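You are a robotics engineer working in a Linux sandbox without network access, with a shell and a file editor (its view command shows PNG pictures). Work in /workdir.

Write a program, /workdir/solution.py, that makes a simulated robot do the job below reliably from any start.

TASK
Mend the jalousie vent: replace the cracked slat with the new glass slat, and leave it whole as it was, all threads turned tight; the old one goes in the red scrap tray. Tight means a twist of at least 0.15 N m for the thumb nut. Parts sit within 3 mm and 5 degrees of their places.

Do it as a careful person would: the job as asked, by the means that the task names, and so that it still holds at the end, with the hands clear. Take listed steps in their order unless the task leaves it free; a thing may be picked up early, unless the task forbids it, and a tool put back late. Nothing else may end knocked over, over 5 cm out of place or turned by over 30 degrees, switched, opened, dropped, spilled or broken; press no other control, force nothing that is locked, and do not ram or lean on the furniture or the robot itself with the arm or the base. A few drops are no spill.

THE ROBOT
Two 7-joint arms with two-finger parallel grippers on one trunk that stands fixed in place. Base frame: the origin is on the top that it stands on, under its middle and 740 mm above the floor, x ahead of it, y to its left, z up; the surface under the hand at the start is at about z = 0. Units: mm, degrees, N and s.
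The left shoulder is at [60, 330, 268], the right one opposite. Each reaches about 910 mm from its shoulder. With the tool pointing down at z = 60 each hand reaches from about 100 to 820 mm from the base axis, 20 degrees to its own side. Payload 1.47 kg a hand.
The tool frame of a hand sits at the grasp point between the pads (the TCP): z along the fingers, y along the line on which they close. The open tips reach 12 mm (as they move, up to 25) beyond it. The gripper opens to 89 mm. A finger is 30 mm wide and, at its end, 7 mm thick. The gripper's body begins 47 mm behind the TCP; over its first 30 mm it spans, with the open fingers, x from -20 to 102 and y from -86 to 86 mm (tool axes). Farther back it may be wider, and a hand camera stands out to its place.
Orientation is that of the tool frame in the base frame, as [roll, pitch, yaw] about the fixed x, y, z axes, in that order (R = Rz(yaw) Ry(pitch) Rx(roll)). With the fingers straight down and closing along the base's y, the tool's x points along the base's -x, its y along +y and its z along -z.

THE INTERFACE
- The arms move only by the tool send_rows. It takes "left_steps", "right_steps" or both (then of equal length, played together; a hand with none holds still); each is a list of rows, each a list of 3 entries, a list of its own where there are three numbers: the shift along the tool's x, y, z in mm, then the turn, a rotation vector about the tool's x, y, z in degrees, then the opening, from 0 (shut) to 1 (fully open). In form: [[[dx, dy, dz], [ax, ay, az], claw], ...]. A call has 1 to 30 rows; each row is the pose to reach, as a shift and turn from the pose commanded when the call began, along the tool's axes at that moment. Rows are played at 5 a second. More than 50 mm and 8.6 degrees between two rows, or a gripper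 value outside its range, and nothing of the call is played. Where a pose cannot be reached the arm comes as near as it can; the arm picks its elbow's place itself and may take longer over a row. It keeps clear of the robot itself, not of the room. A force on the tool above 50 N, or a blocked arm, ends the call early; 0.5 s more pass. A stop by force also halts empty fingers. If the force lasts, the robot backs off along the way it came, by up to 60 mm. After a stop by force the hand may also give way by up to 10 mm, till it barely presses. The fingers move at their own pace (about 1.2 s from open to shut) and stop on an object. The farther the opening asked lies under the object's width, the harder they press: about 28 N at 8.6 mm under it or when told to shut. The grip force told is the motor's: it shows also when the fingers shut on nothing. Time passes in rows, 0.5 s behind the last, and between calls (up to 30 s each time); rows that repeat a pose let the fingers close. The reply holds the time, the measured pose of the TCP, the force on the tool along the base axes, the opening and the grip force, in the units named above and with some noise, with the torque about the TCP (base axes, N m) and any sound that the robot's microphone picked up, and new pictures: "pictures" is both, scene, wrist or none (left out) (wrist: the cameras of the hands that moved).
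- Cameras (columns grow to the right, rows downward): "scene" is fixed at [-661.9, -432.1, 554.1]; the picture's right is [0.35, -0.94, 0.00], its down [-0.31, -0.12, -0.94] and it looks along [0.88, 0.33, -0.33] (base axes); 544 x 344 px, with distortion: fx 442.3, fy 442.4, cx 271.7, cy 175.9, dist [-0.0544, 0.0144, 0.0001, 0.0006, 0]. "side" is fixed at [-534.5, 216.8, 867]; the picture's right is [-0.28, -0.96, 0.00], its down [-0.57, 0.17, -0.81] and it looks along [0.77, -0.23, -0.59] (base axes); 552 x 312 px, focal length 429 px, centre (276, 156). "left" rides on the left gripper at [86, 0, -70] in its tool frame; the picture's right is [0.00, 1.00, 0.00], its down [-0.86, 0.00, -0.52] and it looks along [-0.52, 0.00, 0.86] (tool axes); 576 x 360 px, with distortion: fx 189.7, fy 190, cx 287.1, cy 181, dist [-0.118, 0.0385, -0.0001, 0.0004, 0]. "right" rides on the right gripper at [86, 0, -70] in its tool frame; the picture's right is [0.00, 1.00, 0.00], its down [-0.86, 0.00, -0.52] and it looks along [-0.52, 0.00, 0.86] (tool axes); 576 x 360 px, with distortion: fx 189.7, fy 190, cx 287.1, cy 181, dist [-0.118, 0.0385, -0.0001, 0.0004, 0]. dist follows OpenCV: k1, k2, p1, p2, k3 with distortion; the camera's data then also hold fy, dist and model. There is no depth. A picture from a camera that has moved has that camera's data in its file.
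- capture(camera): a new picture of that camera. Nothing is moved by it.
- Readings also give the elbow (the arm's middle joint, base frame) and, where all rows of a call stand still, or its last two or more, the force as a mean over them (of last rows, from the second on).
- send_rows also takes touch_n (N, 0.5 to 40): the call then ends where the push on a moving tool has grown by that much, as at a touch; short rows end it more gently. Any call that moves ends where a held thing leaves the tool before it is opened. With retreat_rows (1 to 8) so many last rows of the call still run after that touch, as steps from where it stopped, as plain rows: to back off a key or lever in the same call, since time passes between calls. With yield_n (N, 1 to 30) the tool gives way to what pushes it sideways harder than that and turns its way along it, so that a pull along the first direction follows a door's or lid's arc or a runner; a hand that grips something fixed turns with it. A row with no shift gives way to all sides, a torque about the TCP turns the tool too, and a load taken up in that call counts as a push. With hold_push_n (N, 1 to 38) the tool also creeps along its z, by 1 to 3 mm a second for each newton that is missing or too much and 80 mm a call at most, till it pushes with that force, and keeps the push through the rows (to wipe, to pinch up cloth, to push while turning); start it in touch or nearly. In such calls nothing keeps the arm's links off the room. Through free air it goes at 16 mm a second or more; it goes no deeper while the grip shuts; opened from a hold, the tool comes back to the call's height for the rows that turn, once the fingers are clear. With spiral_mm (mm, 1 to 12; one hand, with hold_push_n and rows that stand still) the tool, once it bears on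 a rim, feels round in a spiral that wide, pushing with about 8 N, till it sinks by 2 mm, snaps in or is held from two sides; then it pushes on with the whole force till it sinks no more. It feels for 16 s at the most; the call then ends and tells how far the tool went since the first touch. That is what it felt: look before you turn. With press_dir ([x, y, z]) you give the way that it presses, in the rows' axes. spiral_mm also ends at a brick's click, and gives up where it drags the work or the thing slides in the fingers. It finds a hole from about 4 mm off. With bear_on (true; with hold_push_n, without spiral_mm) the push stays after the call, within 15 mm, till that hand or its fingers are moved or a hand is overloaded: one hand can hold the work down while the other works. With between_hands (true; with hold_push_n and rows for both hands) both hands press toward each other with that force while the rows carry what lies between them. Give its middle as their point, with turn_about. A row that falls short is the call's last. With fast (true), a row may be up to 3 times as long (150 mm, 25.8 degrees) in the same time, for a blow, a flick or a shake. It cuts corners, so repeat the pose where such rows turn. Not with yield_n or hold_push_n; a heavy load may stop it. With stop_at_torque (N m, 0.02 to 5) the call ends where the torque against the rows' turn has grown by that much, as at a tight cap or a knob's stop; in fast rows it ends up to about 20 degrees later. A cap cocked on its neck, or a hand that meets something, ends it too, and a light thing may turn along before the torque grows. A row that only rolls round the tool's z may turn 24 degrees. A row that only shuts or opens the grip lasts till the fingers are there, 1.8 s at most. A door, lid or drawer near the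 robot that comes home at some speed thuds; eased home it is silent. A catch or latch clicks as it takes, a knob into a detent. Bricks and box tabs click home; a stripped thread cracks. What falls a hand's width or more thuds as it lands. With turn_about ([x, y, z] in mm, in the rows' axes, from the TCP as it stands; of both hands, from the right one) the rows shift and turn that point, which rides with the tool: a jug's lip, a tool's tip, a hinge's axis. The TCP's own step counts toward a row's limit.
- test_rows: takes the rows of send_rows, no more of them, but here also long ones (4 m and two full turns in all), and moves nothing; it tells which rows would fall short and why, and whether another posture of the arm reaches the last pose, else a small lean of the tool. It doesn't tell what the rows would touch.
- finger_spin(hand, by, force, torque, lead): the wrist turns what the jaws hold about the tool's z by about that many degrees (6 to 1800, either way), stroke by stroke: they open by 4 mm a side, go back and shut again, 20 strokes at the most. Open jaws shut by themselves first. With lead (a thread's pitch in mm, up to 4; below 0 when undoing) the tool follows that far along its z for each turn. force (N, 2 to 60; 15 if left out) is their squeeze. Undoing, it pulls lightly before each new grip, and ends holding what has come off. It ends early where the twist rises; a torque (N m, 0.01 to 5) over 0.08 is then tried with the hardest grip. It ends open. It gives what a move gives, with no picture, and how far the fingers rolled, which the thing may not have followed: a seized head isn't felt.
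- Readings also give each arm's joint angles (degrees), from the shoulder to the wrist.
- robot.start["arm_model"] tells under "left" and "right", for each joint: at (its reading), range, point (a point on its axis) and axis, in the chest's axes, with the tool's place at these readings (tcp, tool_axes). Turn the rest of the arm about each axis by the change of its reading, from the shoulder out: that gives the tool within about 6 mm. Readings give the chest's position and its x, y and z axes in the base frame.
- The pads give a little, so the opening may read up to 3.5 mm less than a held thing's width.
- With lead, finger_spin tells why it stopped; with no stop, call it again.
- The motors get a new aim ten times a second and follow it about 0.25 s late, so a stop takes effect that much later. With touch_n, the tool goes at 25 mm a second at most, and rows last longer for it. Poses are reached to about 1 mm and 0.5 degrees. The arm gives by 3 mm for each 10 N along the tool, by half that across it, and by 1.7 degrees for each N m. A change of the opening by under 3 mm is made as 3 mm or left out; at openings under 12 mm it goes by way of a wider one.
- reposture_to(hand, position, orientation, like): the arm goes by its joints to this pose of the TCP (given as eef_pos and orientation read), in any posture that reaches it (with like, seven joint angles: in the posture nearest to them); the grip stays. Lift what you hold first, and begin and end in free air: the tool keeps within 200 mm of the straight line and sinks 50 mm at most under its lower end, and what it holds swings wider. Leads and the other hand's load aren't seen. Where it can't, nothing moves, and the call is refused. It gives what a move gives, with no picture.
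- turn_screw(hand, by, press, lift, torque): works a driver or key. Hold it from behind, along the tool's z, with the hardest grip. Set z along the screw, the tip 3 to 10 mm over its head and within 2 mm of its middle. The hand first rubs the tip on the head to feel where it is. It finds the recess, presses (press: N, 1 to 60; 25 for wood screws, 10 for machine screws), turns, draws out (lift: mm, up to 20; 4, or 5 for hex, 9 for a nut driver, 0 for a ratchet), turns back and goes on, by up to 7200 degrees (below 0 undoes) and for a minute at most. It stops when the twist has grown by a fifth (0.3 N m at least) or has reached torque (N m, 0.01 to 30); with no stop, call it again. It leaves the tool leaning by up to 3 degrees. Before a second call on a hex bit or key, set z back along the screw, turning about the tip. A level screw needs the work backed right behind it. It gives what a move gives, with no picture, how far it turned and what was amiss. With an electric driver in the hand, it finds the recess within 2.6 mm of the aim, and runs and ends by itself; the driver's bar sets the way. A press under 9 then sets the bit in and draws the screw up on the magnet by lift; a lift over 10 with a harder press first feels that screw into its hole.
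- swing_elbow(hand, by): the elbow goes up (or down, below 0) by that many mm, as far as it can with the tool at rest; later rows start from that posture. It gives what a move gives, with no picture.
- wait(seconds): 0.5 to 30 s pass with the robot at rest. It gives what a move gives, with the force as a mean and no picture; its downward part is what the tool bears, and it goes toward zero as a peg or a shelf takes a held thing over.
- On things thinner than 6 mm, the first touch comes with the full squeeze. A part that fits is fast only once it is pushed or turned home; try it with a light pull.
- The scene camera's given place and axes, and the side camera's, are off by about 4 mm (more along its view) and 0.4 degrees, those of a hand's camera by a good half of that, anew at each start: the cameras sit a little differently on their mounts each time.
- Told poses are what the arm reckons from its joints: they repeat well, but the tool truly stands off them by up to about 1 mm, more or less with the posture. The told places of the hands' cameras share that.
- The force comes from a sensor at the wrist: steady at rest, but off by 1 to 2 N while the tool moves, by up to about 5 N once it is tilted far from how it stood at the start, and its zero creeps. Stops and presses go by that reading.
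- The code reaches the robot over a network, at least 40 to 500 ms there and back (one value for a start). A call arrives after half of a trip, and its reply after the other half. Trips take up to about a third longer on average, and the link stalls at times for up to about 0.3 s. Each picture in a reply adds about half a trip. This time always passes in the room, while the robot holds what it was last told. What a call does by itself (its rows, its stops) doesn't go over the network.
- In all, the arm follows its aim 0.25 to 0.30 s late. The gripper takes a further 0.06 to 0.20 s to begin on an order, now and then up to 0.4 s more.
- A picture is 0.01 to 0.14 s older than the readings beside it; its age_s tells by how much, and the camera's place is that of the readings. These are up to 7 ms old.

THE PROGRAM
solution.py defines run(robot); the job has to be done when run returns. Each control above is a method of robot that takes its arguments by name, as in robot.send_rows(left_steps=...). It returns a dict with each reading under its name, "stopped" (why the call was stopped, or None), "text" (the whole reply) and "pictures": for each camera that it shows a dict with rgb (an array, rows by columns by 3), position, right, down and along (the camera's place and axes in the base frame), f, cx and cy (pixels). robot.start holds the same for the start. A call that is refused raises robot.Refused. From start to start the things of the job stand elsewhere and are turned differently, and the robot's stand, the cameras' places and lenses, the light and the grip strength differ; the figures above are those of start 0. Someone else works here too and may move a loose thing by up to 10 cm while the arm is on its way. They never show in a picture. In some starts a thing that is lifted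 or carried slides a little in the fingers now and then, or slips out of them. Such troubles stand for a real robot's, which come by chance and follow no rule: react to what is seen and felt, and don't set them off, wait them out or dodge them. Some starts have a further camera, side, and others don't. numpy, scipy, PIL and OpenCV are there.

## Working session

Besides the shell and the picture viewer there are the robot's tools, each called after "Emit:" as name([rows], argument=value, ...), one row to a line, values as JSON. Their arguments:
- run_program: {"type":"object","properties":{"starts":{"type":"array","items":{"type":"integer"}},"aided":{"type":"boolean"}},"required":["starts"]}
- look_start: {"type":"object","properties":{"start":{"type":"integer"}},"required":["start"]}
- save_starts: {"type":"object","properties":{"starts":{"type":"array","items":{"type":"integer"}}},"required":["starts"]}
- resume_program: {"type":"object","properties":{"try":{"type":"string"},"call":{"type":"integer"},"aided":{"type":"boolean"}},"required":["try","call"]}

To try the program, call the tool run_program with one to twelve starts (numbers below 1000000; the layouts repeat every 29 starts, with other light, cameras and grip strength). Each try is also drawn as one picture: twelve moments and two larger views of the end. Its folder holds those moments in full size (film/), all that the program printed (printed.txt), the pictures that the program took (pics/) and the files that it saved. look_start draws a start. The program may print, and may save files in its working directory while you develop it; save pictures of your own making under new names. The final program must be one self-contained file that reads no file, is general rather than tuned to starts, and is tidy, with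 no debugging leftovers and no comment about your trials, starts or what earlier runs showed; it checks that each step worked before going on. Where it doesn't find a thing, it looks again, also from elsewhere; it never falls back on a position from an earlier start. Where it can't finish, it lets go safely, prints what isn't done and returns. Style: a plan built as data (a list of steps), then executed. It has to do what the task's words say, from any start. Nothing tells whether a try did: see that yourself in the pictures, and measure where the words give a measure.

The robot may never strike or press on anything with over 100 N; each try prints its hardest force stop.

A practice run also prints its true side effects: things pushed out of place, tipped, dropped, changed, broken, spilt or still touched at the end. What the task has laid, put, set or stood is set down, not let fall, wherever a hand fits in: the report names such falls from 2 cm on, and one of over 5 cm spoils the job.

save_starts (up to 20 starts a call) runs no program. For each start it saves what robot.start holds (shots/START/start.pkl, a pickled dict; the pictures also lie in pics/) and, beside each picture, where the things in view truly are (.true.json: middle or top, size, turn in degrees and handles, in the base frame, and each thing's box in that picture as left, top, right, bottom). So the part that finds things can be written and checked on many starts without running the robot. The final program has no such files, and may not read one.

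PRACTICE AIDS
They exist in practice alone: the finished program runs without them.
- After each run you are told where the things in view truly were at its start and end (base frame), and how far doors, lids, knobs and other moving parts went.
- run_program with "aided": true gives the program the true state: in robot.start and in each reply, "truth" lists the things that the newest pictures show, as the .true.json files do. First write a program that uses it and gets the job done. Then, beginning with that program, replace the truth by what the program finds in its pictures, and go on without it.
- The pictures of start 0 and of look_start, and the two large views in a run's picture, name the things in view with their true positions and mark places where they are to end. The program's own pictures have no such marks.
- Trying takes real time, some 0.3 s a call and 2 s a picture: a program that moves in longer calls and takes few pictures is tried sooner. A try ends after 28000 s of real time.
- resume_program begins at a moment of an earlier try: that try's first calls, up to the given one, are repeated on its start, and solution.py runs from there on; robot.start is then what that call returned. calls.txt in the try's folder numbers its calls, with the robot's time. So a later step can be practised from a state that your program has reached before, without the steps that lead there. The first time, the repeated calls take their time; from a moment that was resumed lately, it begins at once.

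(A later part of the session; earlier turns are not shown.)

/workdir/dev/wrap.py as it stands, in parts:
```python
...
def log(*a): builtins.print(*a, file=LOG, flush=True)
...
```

```bash
cd /workdir; cat > dev/key.sh <<'E'
#!/bin/bash
# key.sh run from to [width]: decisions only
awk -v a="$2" -v b="$3" '$0~a{p=1} p&&$0~b&&!($0~a){exit} p' /workdir/runs/$1/log.txt | grep -E "^   (lost|pick|put|confirm)|^##|spiral|leant|CRASH|Error" | sed -E 's/^#* *//; s/trouble: /! /; s/ sweep0//; s/ tilt0\/0//' | uniq -c | sed -E 's/^ *1 //; s/^ *//' | cut -c1-${4:-135}
E
chmod +x dev/key.sh; for s in 63 65; do echo == $s; dev/key.sh 018_start$s FORCED XXX | head -9; done; echo == 67;  dev/key.sh 018_start67 FORCED XXX | uniq | head -8; echo == 60; dev/key.sh 018_start60 FORCED XXX | grep -v confirm | head -60
```

```text
== 63
FORCED DROP first nut [188.7 -145.7 68.1]
! the first nut slipped out of the fingers
lost@87 first nut [227.5 -174.3 7.1 102.3] s0.58 n213 f0.97 a454 err[1.5 0.7 -1.2 0.0] tilt180/179
lost@94 first nut [226.9 -173.9 7.9 -88.7] s0.57 n209 f0.98 a519 err[0.9 1.1 -0.3 -0.0] tilt180/180
pick first nut from Anywhere by left cost0.6 grasp[12 0 -12 -0 135 0] way[-0.0 0.1 1.0]
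confirm@97 first nut d[-0.2 -0.3 1.7 0.0 -0.1 0.0] s0.55 n51 f1.00 a279 err[1.2 1.4 -2.1 -0.0] tilt180/180
confirm@100 first nut d[-0.4 0.1 1.0 -0.0 -0.0 0.0] s0.57 n52 f0.94 a235 err[0.8 1.5 -1.3 -0.0] tilt180/180
put first nut in Table None
! the first nut has to be taken anew
== 65
FORCED DROP cracked slat [531.5 -87.6 85.4]
! the cracked slat slipped out of the fingers
lost@199 cracked slat [535.1 -88.6 31.8 -129.7] s0.38 n107 f0.40 a2114 err[2.1 1.4 0.8 -0.7] tilt39/39
lost@206 cracked slat [535.3 -88.6 31.9 50.3] s0.26 n57 f0.14 a699 NO err[2.3 1.4 0.9 -0.7] tilt39/38
11 ! neither hand can take the cracked slat
Not done: lay the cracked slat in the scrap tray; fit the new slat; put the keeper bar back; tighten the first thumb nut; tighten the s
== 67
FORCED DROP cracked slat [487.3 -226.8 174.7]
! the cracked slat slipped out of the fingers
lost@198 cracked slat [493.3 -233.8 62.7 -125.4] s0.09 n28 f-0.45 a-3175 NO err[1.3 0.2 -0.3 -0.4] tilt23/24
lost@205 cracked slat [492.8 -234.1 63.2 -125.3] s0.11 n31 f-0.48 a-2959 NO err[0.8 -0.1 0.2 -0.3] tilt23/23
pick cracked slat from Anywhere by right cost1.3 grasp[-25 0 81 -0 0 0] way[-0.0 -0.0 1.0]
confirm@210 cracked slat d[-0.0 -0.2 1.0 0.2 -0.3 0.2] s0.69 n52 f1.00 a2155 err[0.4 -0.0 1.1 -0.1] tilt23/23
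confirm@213 cracked slat d[1.4 -0.2 1.4 0.3 -1.0 0.2] s0.70 n55 f0.99 a2421 err[-0.3 -0.8 1.1 -0.1] tilt23/22
put cracked slat in Tray cost0.2 seat[711.9 -429.4 6.5 24.4] tilt52
== 60
FORCED DROP cracked slat [468.9 -168.4 62.6]
! the cracked slat slipped out of the fingers
lost@234 cracked slat [461.4 -159.7 44.6 50.1] s0.44 n154 f0.99 a5251 err[2.4 1.3 0.6 -0.9] tilt31/32
lost@241 cracked slat [460.4 -160.8 44.9 50.2] s0.38 n117 f0.97 a3395 err[1.4 0.2 0.9 -0.8] tilt31/31
pick cracked slat from Clips by right cost0.4 grasp[0 0 81 -0 0 0] way[0.4 -0.3 0.9]
! the cracked slat slipped out of the fingers
lost@268 cracked slat [462.0 -158.4 44.3 50.7] s0.46 n161 f0.98 a4444 err[2.0 2.6 0.3 -0.3] tilt30/30
lost@275 cracked slat [461.1 -160.1 45.7 50.1] s0.35 n110 f0.94 a3125 err[1.1 0.9 1.7 -0.9] tilt30/30
pick cracked slat from Clips by right cost0.5 grasp[-6 0 80 -0 -20 -0] way[0.4 -0.3 0.9]
put cracked slat in Tray cost0.3 seat[793.5 -359.7 6.5 50.8] tilt52
fit the new slat
pick new slat from Holder by right cost0.0 grasp[6 0 80 -0 20 0] way[0.0 0.0 1.0] sweep70
FORCED DROP new slat [222.4 -28.2 122.5]
! the new slat slipped out of the fingers
lost@344 new slat [221.8 -29.0 46.5 -125.5] s0.85 n214 f0.99 a5095 err[-0.2 0.0 -1.5 -0.5] tilt0/1
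lost@351 new slat [221.8 -29.4 47.2 -125.6] s0.78 n203 f0.88 a2745 err[-0.2 -0.4 -0.8 -0.6]
pick new slat from Holder by right cost0.9 grasp[6 0 80 -0 20 0] way[0.0 -0.0 1.0] sweep70
put new slat in Clips cost0.2 seat[444.7 -149.6 12.1 50.7] tilt31
put the keeper bar back
pick keeper bar from Table by right cost0.0 grasp[62 0 28 -0 0 0] way[-0.0 0.0 1.0]
put keeper bar in Posts cost0.4 seat[438.2 -143.5 80.0 -39.4] tilt0
FORCED DROP keeper bar [417.3 -132.3 144.9]
! the keeper bar slipped out of the fingers
lost@417 keeper bar [418.1 -131.8 83.7 153.2] s0.84 n373 f0.88 a8292 err[0.1 0.2 -0.3 0.2] tilt0/2
lost@424 keeper bar [437.0 -141.3 83.7 -26.8] s0.75 n325 f0.73 a5154 err[19.0 -9.3 -0.3 0.2] tilt0/2
pick keeper bar from Anywhere by left cost0.2 grasp[20 0 28 -0 0 0] way[0.0 0.0 1.0]
put keeper bar in Posts cost0.0 seat[437.0 -142.9 80.5 -39.3] tilt0
! the keeper bar stops 12 mm short of its seat
put keeper bar in Posts cost0.4 seat[437.2 -142.9 80.6 -39.4] tilt0
! the keeper bar stops 10 mm short of its seat
put keeper bar in Posts cost0.6 seat[436.8 -142.5 80.5 -39.4] tilt0
! the keeper bar stops 9 mm short of its seat
put keeper bar in Posts cost1.5 seat[436.6 -142.4 80.6 -39.4] tilt0
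tighten the first thumb nut
pick first nut from Table by left cost0.0 grasp[0 0 28 -0 0 0] way[-0.0 0.0 1.0]
put first nut in Stud cost0.5 seat[324.4 -50.4 92.4 -69.3] tilt0 sweep240
530 t1149 l 2x[0.0 0.0 0.0] {'hold_push_n': 4, 'spiral_mm': 3}-> [323.8 -50.8 126.7] F[0.1 0.1 0.5] Mz-0.03 g27.6 STOP it sank and bear
tighten the second thumb nut
pick second nut from Table by right cost0.1 grasp[0 0 28 -0 0 0] way[0.0 0.0 1.0]
put second nut in Stud cost0.6 seat[548.6 -235.1 92.6 -9.3] tilt0 sweep240
! the second nut slipped out of the fingers
! the right hand stopped (right hand): the held thing left the tool; the commanded pose is now the measured one
lost@596 second nut [570.4 -360.7 11.2 41.3] s0.86 n129 f0.90 a676 err[2.4 -3.7 -2.5 -0.0] tilt90/1
lost@604 second nut [571.6 -362.2 13.2 -29.6] s0.53 n101 f0.59 a281 err[3.6 -5.2 -0.5 0.0] tilt90/2
pick second nut from Anywhere by right cost0.6 grasp[0 0 28 -0 0 0] way[0.0 -0.0 1.0]
! the jaws shut to 18 mm, not on the second nut
lost@630 second nut [572.2 -365.4 10.9 -169.3] s0.79 n132 f0.86 a593 err[2.2 -3.4 -2.9 -0.0] tilt90/1
lost@637 second nut [572.3 -365.7 10.5 -107.5] s0.80 n139 f0.90 a707 err[2.3 -3.7 -3.3 0.0] tilt90/0
pick second nut from Table by right cost1.2 grasp[0 0 28 -0 0 0] way[0.0 0.0 1.0]
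put second nut in Stud cost2.7 seat[549.0 -234.7 92.5 -69.3] tilt0 sweep168
661 t1461 r 2x[0.0 0.0 0.0] {'hold_push_n': 4, 'spiral_mm': 3}-> [550.0 -236.9 128.3] F[-1.6 -0.1 1.7] Mz0.01 g27.1 STOP it sank and be
! the jaws shut to 18 mm, not on the second nut
lost@683 second nut [560.6 -268.7 15.9 -35.1] s0.54 n42 f0.74 a225 err[-1.4 2.3 8.2 0.0]
lost@690 second nut [561.7 -270.8 9.1 147.1] s0.78 n100 f0.86 a378 err[-0.3 0.2 1.3 0.0]
8 ! neither hand can take the second nut
Not done: tighten the second thumb nut.
```

```bash
cd /workdir && ls && wc -l src/* && ls dev runs | head -120
```

```text
__pycache__
build.sh
dev
lay.py
lay2.py
pics
runs
shots
solution.py
src
start0
view
    9 src/00_head.py
   93 src/10_geometry.py
   69 src/20_views.py
  108 src/22_shapes.py
  186 src/24_fit.py
  127 src/26_things.py
  131 src/28_scene.py
   98 src/30_arm.py
  151 src/32_hand.py
  202 src/40_planner.py
  288 src/50_places.py
  394 src/60_worker.py
 1856 total
dev:
arm0.py
carve.py
clean.py
colX.npy
col_data.py
col_fit.py
colstat.py
dimfit.py
e1.py
e2.py
e3.py
e4.py
e5.py
ed.py
key.sh
kin_test.py
lg.sh
lib0.py
lib1.py
maps.py
mont.py
pics.py
src_ctx4
t_arm.py
t_col.py
t_dbg.py
t_dims.py
t_dims2.py
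t_fits.py
t_leaf.py
t_lost.py
t_park.py
t_plan.py
t_probe.py
t_search.py
t_show.py
t_why.py
tr.sh
trial.py
trial_drops.py
vis.py
wrap.py

runs:
003_start0
004_start0
005_start0
006_start0
006_start15
007_start0
007_start11
007_start116
007_start14
007_start145
007_start174
007_start18
007_start21
007_start29
007_start58
007_start8
007_start87
008_start0
008_start1
008_start116
008_start29
008_start87
009_start0
009_start14
009_start2
009_start25
010_start0
010_start1
010_start11
010_start14
010_start2
010_start25
010_start4
010_start8
011_start0
011_start11
011_start14
011_start2
011_start25
011_start4
012_start14
013_start4
014_start4
015_start30
015_start32
015_start33
015_start37
015_start38
015_start40
015_start42
015_start45
015_start48
015_start50
015_start55
016_start11
017_start58
017_start59
017_start62
017_start66
017_start69
017_start77
017_start79
017_start84
018_start60
018_start61
018_start63
018_start65
018_start67
```

```bash
cd /workdir && cat src/60_worker.py
```

```text
# ---------------------------------------------------------------- choosing hands and grasps

DETOUR = 20.0


class Chooser:
    """Chooses the hand, the grasp and the lane for each leg of a part's way."""

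    def __init__(self, scene, planner):
        self.scene, self.planner = scene, planner

    def rate(self, hand, part, lanes, **options):
        obstacles, openings = self.scene.boxes(part), [part.kind.approach(lane.grasp) for lane in lanes]
        rated = [self.planner.rate(hand, [lane for lane, own in zip(lanes, openings) if own == opening], opening, obstacles, **options)
                 for opening in set(openings)]
        return sorted(itertools.chain(*rated), key=lambda lane: lane.cost)

    def puts(self, hand, part, target, grasps):
        """For each of the grasps that serves, by its identity, the best lane into the target."""
        seats = target.seats(hand, part)
        lanes = [lane for seat, cost in seats for grasp in grasps for lane in target.lanes_in(part, seat, grasp, cost)]
        return {id(lane.grasp): lane for lane in reversed(self.rate(hand, part, lanes))}

    def put(self, hand, part, target):
        return next(iter(self.puts(hand, part, target, [part.grasp]).values()), None)

    def takes(self, part, held, puts):
        """The grasps with which the other hand can take over a part that is held so, each with its cost, the best first."""
        options = []
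        for grasp, alike in itertools.product(part.kind.grasps, part.kind.alike):
            room = room_between_grippers(part, held, alike @ grasp)
            if room > 16:
                onward = puts[id(grasp)].cost if id(grasp) in puts else DETOUR
                options.append((onward + max(35 - room, 0) / 8, alike, grasp))
        return sorted(options, key=lambda option: option[0])

    def pick(self, part, target, preferred):
        """The hand and the lane to take the part with: if it can be, with a grasp that also puts it in its place."""
        lanes = [lane for seat, cost in part.kind.either_way(part.pose) for grasp in part.place.grasps(part)
                 for lane in part.place.lanes_out(part, seat, grasp, cost)]
        picks = {hand: self.rate(hand, part, lanes) for hand in self.planner.hands.values()}
        usual = list(part.kind.grasps) if part.kind is SLAT else []
        puts = {hand: self.puts(hand, part, target, {id(grasp): grasp for grasp in usual + [lane.grasp for lane in own[:25]]}.values())
                for hand, own in picks.items()}
        options = []
        for hand, lane in ((hand, lane) for hand, own in picks.items() for lane in own):
            cost = lane.cost + 0.5 * (hand is not preferred) + abs((lane.grasp @ shift(z=PAD))[0, 3]) / 20 + tilt_of(lane.grasp @ DOWN) / 60
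            if id(lane.grasp) in puts[hand]:
                cost += puts[hand][id(lane.grasp)].cost
            elif part.kind is SLAT:
                takes = self.takes(part, lane.grasp, puts[self.planner.other(hand)])
                cost += DETOUR / 2 + (takes[0][0] if takes else 2 * DETOUR)
            else:
                cost += DETOUR + tilt_of(lane.grasp @ DOWN) / 15
            options.append((cost, hand, lane))
        if not options:
            raise Trouble(f"neither hand can take the {part.name}")
        return min(options, key=lambda option: option[0])[1:]

    def midair(self, giver, part, taken):
        """Poses for the held part, with their costs, in which each hand comes at it from its own side."""
        own, other = (carry(grasp, (0, 0, -170)) for grasp in (part.grasp, taken))
        middle, left = (part.grasp + taken)[:3, 3] / 2, unit(own - other) * giver.arm.side
        ahead = unit(np.cross(left, (own + other) / 2 - middle))
        meeting = np.eye(4)
        meeting[:3] = np.column_stack([ahead, left, np.cross(ahead, left), middle])
        choices = lattice((300, 390, 480), (-80, 0, 80), (110, 180, 260))
        poses = np.array([flat(x, y, yaw, z) @ turn(y=-lean) @ inverse(meeting)
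                          for x, y, z in choices for yaw in (-30, 0, 30) for lean in (0, 35)])
        skins = carry_each(poses, part.kind.skin)
        room = np.minimum(self.scene.boxes(part).distance(skins), skins[..., 2]).min(axis=1)
        return [(pose, self.planner.hazard(skin) / 2) for pose, skin, free in zip(poses, skins, room) if free > 35]

    def meeting(self, giver, part, target):
        """The lanes of the hand that holds the part out, and of the one that takes it on toward the target."""
        taker, options = self.planner.other(giver), []
        for onward, alike, grasp in self.takes(part, part.grasp, self.puts(taker, part, target, part.kind.grasps)):
            if options and onward > min(option[0] for option in options) - 2:
                break
            shows = [Lane(seat, part.grasp, -part.grasp[:3, 2], 50.0, cost) for seat, cost in self.midair(giver, part, alike @ grasp)]
            for show in self.rate(giver, part, shows)[:12]:
                takes = self.rate(taker, part, [Lane(show.seat @ alike, grasp, -grasp[:3, 2], 50.0)], other_joints=giver.arm.reach(show))
                options += [(onward + show.cost + take.cost, show, take) for take in takes]
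        if not options:
            raise Trouble(f"the {part.name} can't be handed over")
        return min(options, key=lambda option: option[0])[1:]

    def viewpoint(self, hand, spot, lowest):
        """The best lane for the hand to roll its camera round over the spot, or None."""
        inward = unit((hand.arm.shoulder - spot) * (1, 1, 0))
        lanes = [Lane(flat(*(spot + inward * back)[:2], yaw, lowest + more), DOWN, UP, 0.0, (abs(back) + more) / 200, sweep=144)
                 for back in (-150, -70, 0, 60, 120, 200) for more in (0, 60, 140, 220) for yaw in range(0, 360, 30)]
        return next(iter(self.planner.rate(hand, lanes, hand.opening, self.scene.boxes())), None)


# ---------------------------------------------------------------- doing the job

SAFE_HEIGHT = 380.0
ATTEMPTS = 12


class Worker:
    """Moves parts from place to place, and puts right what goes amiss on the way."""

    def __init__(self, robot):
        self.robot, self.scene = robot, Scene()
        self.hands = {name: Hand(robot, name) for name in HANDS}
        self.hand = self.hands["right"]
        self.planner = Planner(self.scene, self.hands)
        self.choose = Chooser(self.scene, self.planner)
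        self.places = {"table": Table(self.scene, self.planner), "scrap tray": Tray(self.scene, self.scene.tray)}
        for name, kind in (("first nut", Stud), ("second nut", Stud), ("keeper bar", Posts), ("new slat", Holder)):
            self.note_home(self.scene[name], kind)

    def note_home(self, part, kind):
        part.place = self.places[f"{part.name}'s seat"] = kind(self.scene, part.bearer, part.local.copy())

    def change_to(self, hand):
        self.planner.park(self.planner.other(hand))
        self.hand = hand

    def park_both(self):
        try:
            self.planner.park(self.hands["left"])
        except Trouble:
            self.planner.park(self.hands["right"])
        for hand in self.hands.values():
            self.planner.park(hand)

    # Looking around

    def room_views(self):
        return [View(self.robot.capture(camera=name)["pictures"][name]) for name in self.robot.start["pictures"] if name not in HANDS]

    def overviews(self):
        """Gives ever more views of the table: from the room, from the parked hands and from further out."""
        self.park_both()
        views = self.room_views() + [hand.look() for hand in self.hands.values()]
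        for x, y, yaw in ((500, 170, -20), (440, 260, 35)):
            for hand in self.hands.values():
                hand.move(flat(x, y * hand.arm.side, yaw * hand.arm.side, 420) @ DOWN @ turn(y=30))
                views.append(hand.look())
                self.planner.park(hand)
            yield views

    def watch_leaflet(self):
        """Someone may shift the leaflet, which is tall enough to be in the arms' way."""
        leaflet = self.scene.leaflet
        if leaflet.pose is not None:
            views = self.room_views() + [hand.look() for hand in self.hands.values()]
            found = self.scene.find(leaflet, views, leaflet.pose[:2, 3] - 130, leaflet.pose[:2, 3] + 130)
            if found and apart(found.pose, leaflet.pose)[1] < 45:
                leaflet.local = found.pose

    def survey(self):
        for hand in self.hands.values():
            hand.move(raised(hand.pose, max(SAFE_HEIGHT - hand.pose[2, 3], 0)))
        if not any(self.scene.find_all(views) for views in self.overviews()):
            missing = [thing.name for thing in self.scene.things if thing.local is None]
            if missing != ["leaflet"]:
                raise Trouble(f"the {' and the '.join(missing)} can't be found")

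    def viewpoints(self, spot, height=200):
        """The hands that can look at the spot from close by, each with its lane, the best first."""
        options = [(hand, self.choose.viewpoint(hand, spot, height)) for hand in self.hands.values()]
        options = sorted((option for option in options if option[1]), key=lambda option: option[1].cost)
        if not options:
            raise Trouble("neither hand can get close enough to look")
        return options

    def look_around(self, hand, lane):
        """Views from three sides."""
        self.change_to(hand)
        self.planner.travel(hand, lane.joints)
        views = []
        for roll in (-0.5, 1, -0.5):
            hand.roll(roll * lane.sweep)
            views.append(hand.look())
        return views

    def inspect_vent(self):
        """Measures the vent with each hand, which also shows how its camera sits, and finds the cracked slat."""
        frame, all_views = self.scene.frame, []
        for hand, lane in reversed(self.viewpoints(frame.pose[:3, 3])):
            hand.mount = np.eye(4)
            views = self.look_around(hand, lane)
            self.scene.follow(frame, views[-1:], far=True)
            found = self.scene.measure(frame, levelled(frame.pose), views, ON_TABLE, (10, 6, 3, 2, 2), with_mount=True)
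            if found.convincing:
                frame.local, hand.mount = found.pose, found.mount
                for view in views:
                    view.pose = view.told @ hand.mount
                all_views += views
        if not all_views:
            self.find_again(frame)
        slat = self.scene.taped_slat(all_views)
        if not slat:
            raise Trouble("no slat is seen to be cracked")
        slat.name = "cracked slat"
        self.note_home(slat, Clips)

    def find_again(self, thing):
        """For a thing that isn't where it was seen: looks for it all over the table, and has the step begun again."""
        self.get_clear()
        if isinstance(thing.kind, Part):
            thing.lose()
        else:
            sightings = (self.scene.find(thing, views, *WHOLE_TABLE) for views in self.overviews())
            thing.local = next((found.pose for found in sightings if found), thing.local)
        raise Trouble(f"the {thing.name} isn't where it was seen")

    def search_around(self, part, spot, reach, height):
        views = self.look_around(*self.viewpoints(spot, height)[0])
        found = self.scene.measure(self.scene.frame, levelled(self.scene.frame.pose), views, ON_TABLE, (10, 6, 3, 2))
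        if found.convincing:
            self.scene.frame.local = found.pose
        seats = [place.base.pose @ place.seat for place in self.places.values() if place.kind is part.kind]
        return self.scene.find_lost(part, views, spot, reach, seats)

    def recover(self, part):
        """Finds a part that has got away, and notes the seat that it may have fallen into."""
        pose = self.search_around(part, (part.last_seen @ part.kind.middle)[:3, 3] * (1, 1, 0.3), 200, height=200)
        if pose is None:
            sightings = (self.scene.find_lost(part, views, vec(500, 0, 0), 650) for views in self.overviews())
            pose = next((pose for pose in sightings if pose is not None), None)
        if pose is not None:
            pose = self.search_around(part, (pose @ part.kind.middle)[:3, 3], 80, height=100 + part.kind.size[0] / 4)
        if pose is None:
            raise Trouble(f"the {part.name} can't be found")
        seats = ((place, place.holds(part, pose)) for place in self.places.values())
        place, seat = next((option for option in seats if option[1] is not None), (Anywhere(self.scene), pose))
        part.rest(seat, place.base, place)

    # Moving a part

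    def aim(self, place, anchor, lane, far=False):
        """Looks, and moves the lane's seat along with the thing that it lies on."""
        view = self.hand.look()
        if anchor:
            before, seat = anchor.pose, lane.seat
            if not place.follow(self.hand, anchor, view, far):
                self.find_again(anchor)
            lane.seat = anchor.pose @ inverse(before) @ seat
            if np.any(np.greater(apart(seat, lane.seat), (20, 12) if far else (6, 4))):
                raise Trouble(f"the {anchor.name} has moved")
        if self.hand.load:
            self.scene.follow_in_jaws(self.hand.load, view)
            lane.grasp = self.hand.load.grasp

    def close_in(self, part, place, anchor, lane, distance):
        """Takes the tool down the lane by sight, to that distance from the seat."""
        hand = self.hand
        self.planner.travel(hand, lane.joints)
        self.aim(place, anchor, lane, far=True)
        hand.move(lane.tool(lane.depth))
        hand.exit = Exit(lane.way, hand.pose[:3, 3], part.kind.approach(lane.grasp), hand.force)
        if hand.move(lane.tool(distance), pace=4, touch_n=6):
            raise Trouble("something is in the way")
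        if anchor:
            self.aim(place, anchor, lane)
            hand.settle(lane.tool(distance))

    def get_clear(self):
        """Backs out of the lane that the hand is in. A part that sticks there is left there."""
        hand = self.hand
        if hand.exit is None:
            return
        way = hand.exit.way
        if not hand.load:
            hand.set_jaws(max(hand.opening, hand.exit.opening))
        for _ in range(4):
            start = hand.pose
            if not hand.move(shift(*way * ((hand.exit.end - start[:3, 3]) @ way)) @ start, pace=4, touch_n=7):
                hand.exit = None
                return
            if (hand.exit.force - hand.force) @ way > 6 or apart(start, hand.pose)[0] < 2:
                break
        hand.move(start, pace=2, touch_n=9)
        if hand.load:
            hand.let_go()
        raise Trouble(f"the {hand.name} hand is caught")

    def fetch(self, part, target):
        hand, lane = self.choose.pick(part, target, self.hand)
        self.change_to(hand)
        hand.set_jaws(part.kind.approach(lane.grasp))
        self.close_in(part, part.place, part.bearer or part, lane, 5)
        if hand.move(lane.tool(0), pace=2, touch_n=5):
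            hand.move(shift(*lane.way * 1.5) @ hand.pose)
        part.place.free(hand, part, lane)
        self.get_clear()

    def hand_over(self, part, target):
        giver, taker = self.hand, self.planner.other(self.hand)
        show, take = self.choose.meeting(giver, part, target)
        self.planner.travel(giver, giver.arm.reach(show))
        self.scene.follow_in_jaws(part, giver.look())
        take.seat = part.pose @ inverse(show.seat) @ take.seat
        taker.set_jaws(part.kind.approach(take.grasp))
        self.planner.travel(taker, take.joints)
        try:
            taker.settle(take.tool(take.depth))
            if taker.move(take.tool(0), pace=3, touch_n=5):
                raise Trouble(f"the {taker.name} hand doesn't get round the {part.name}")
            taker.settle(take.tool(0))
            taker.set_jaws(part.kind.squeeze(take.grasp))
            if not taker.feels(part, take.grasp):
                raise Trouble(f"the {taker.name} hand has missed the {part.name}")
            giver.let_go()
            taker.take(part, take.seat, take.grasp)
            self.hand = taker
        finally:
            empty = self.planner.other(self.hand)
            empty.set_jaws(max(empty.opening, part.kind.approach(take.grasp)))
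            empty.move(empty.pose @ shift(z=-take.depth), pace=5)
            self.planner.park(empty)

    def deliver(self, part, target):
        """Puts the held part in the target, if need be with the other hand or by way of the table."""
        for _ in range(3):
            lane = self.choose.put(self.hand, part, target)
            if lane or part.kind is not SLAT:
                break
            self.hand_over(part, target)
        if not lane:
            if target is not self.places["table"]:
                self.deliver(part, self.places["table"])
            raise Trouble(f"the {part.name} has to be taken anew")
        self.close_in(part, target, target.base, lane, target.near)
        target.enter(self.hand, part, lane)
        self.get_clear()
        if part.place is not target or not target.shows(part, self.hand.look()):
            if part.place:
                part.lose()
            raise Trouble(f"the {part.name} isn't seen in its place")

    def move_part(self, part, target):
        part, target = self.scene[part], self.places[target]
        self.watch_leaflet()
        if part.pose is None:
            self.recover(part)
            if isinstance(target, Ground) and part.place is target:
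                return
        if self.hand.load is not part:
            self.fetch(part, target)
        self.deliver(part, target)

    def finish(self):
        """Sets down what a hand still holds, and takes both hands clear."""
        if self.hand.load:
            self.deliver(self.hand.load, self.places["table"])
        self.park_both()

    def attempt(self, action, *arguments):
        """Does the action, and if it meets with trouble, again in other postures. Tells whether it got done."""
        self.planner.shunned.clear()
        for _ in range(ATTEMPTS):
            try:
                self.get_clear()
                action(self, *arguments)
                return True
            except (Trouble, self.robot.Refused) as trouble:
                print(f"  trouble: {trouble}")
                self.planner.shunned.append((self.hand, self.hand.joints))
        return False


PLAN = [
    ("find the vent, the new slat and the scrap tray", Worker.survey),
    ("find the cracked slat", Worker.inspect_vent),
    ("undo the first thumb nut", Worker.move_part, "first nut", "table"),
    ("undo the second thumb nut", Worker.move_part, "second nut", "table"),
    ("take the keeper bar off", Worker.move_part, "keeper bar", "table"),
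    ("lay the cracked slat in the scrap tray", Worker.move_part, "cracked slat", "scrap tray"),
    ("fit the new slat", Worker.move_part, "new slat", "cracked slat's seat"),
    ("put the keeper bar back", Worker.move_part, "keeper bar", "keeper bar's seat"),
    ("tighten the first thumb nut", Worker.move_part, "first nut", "first nut's seat"),
    ("tighten the second thumb nut", Worker.move_part, "second nut", "second nut's seat"),
]


def run(robot):
    worker = Worker(robot)
    for number, (words, *step) in enumerate(PLAN):
        print(words)
        if not worker.attempt(*step):
            print("Not done: " + "; ".join(words for words, *_ in PLAN[number:]) + ".")
            break
    else:
        print("The vent is mended.")
    if not worker.attempt(Worker.finish):
        print("Not done: take the hands clear.")
```

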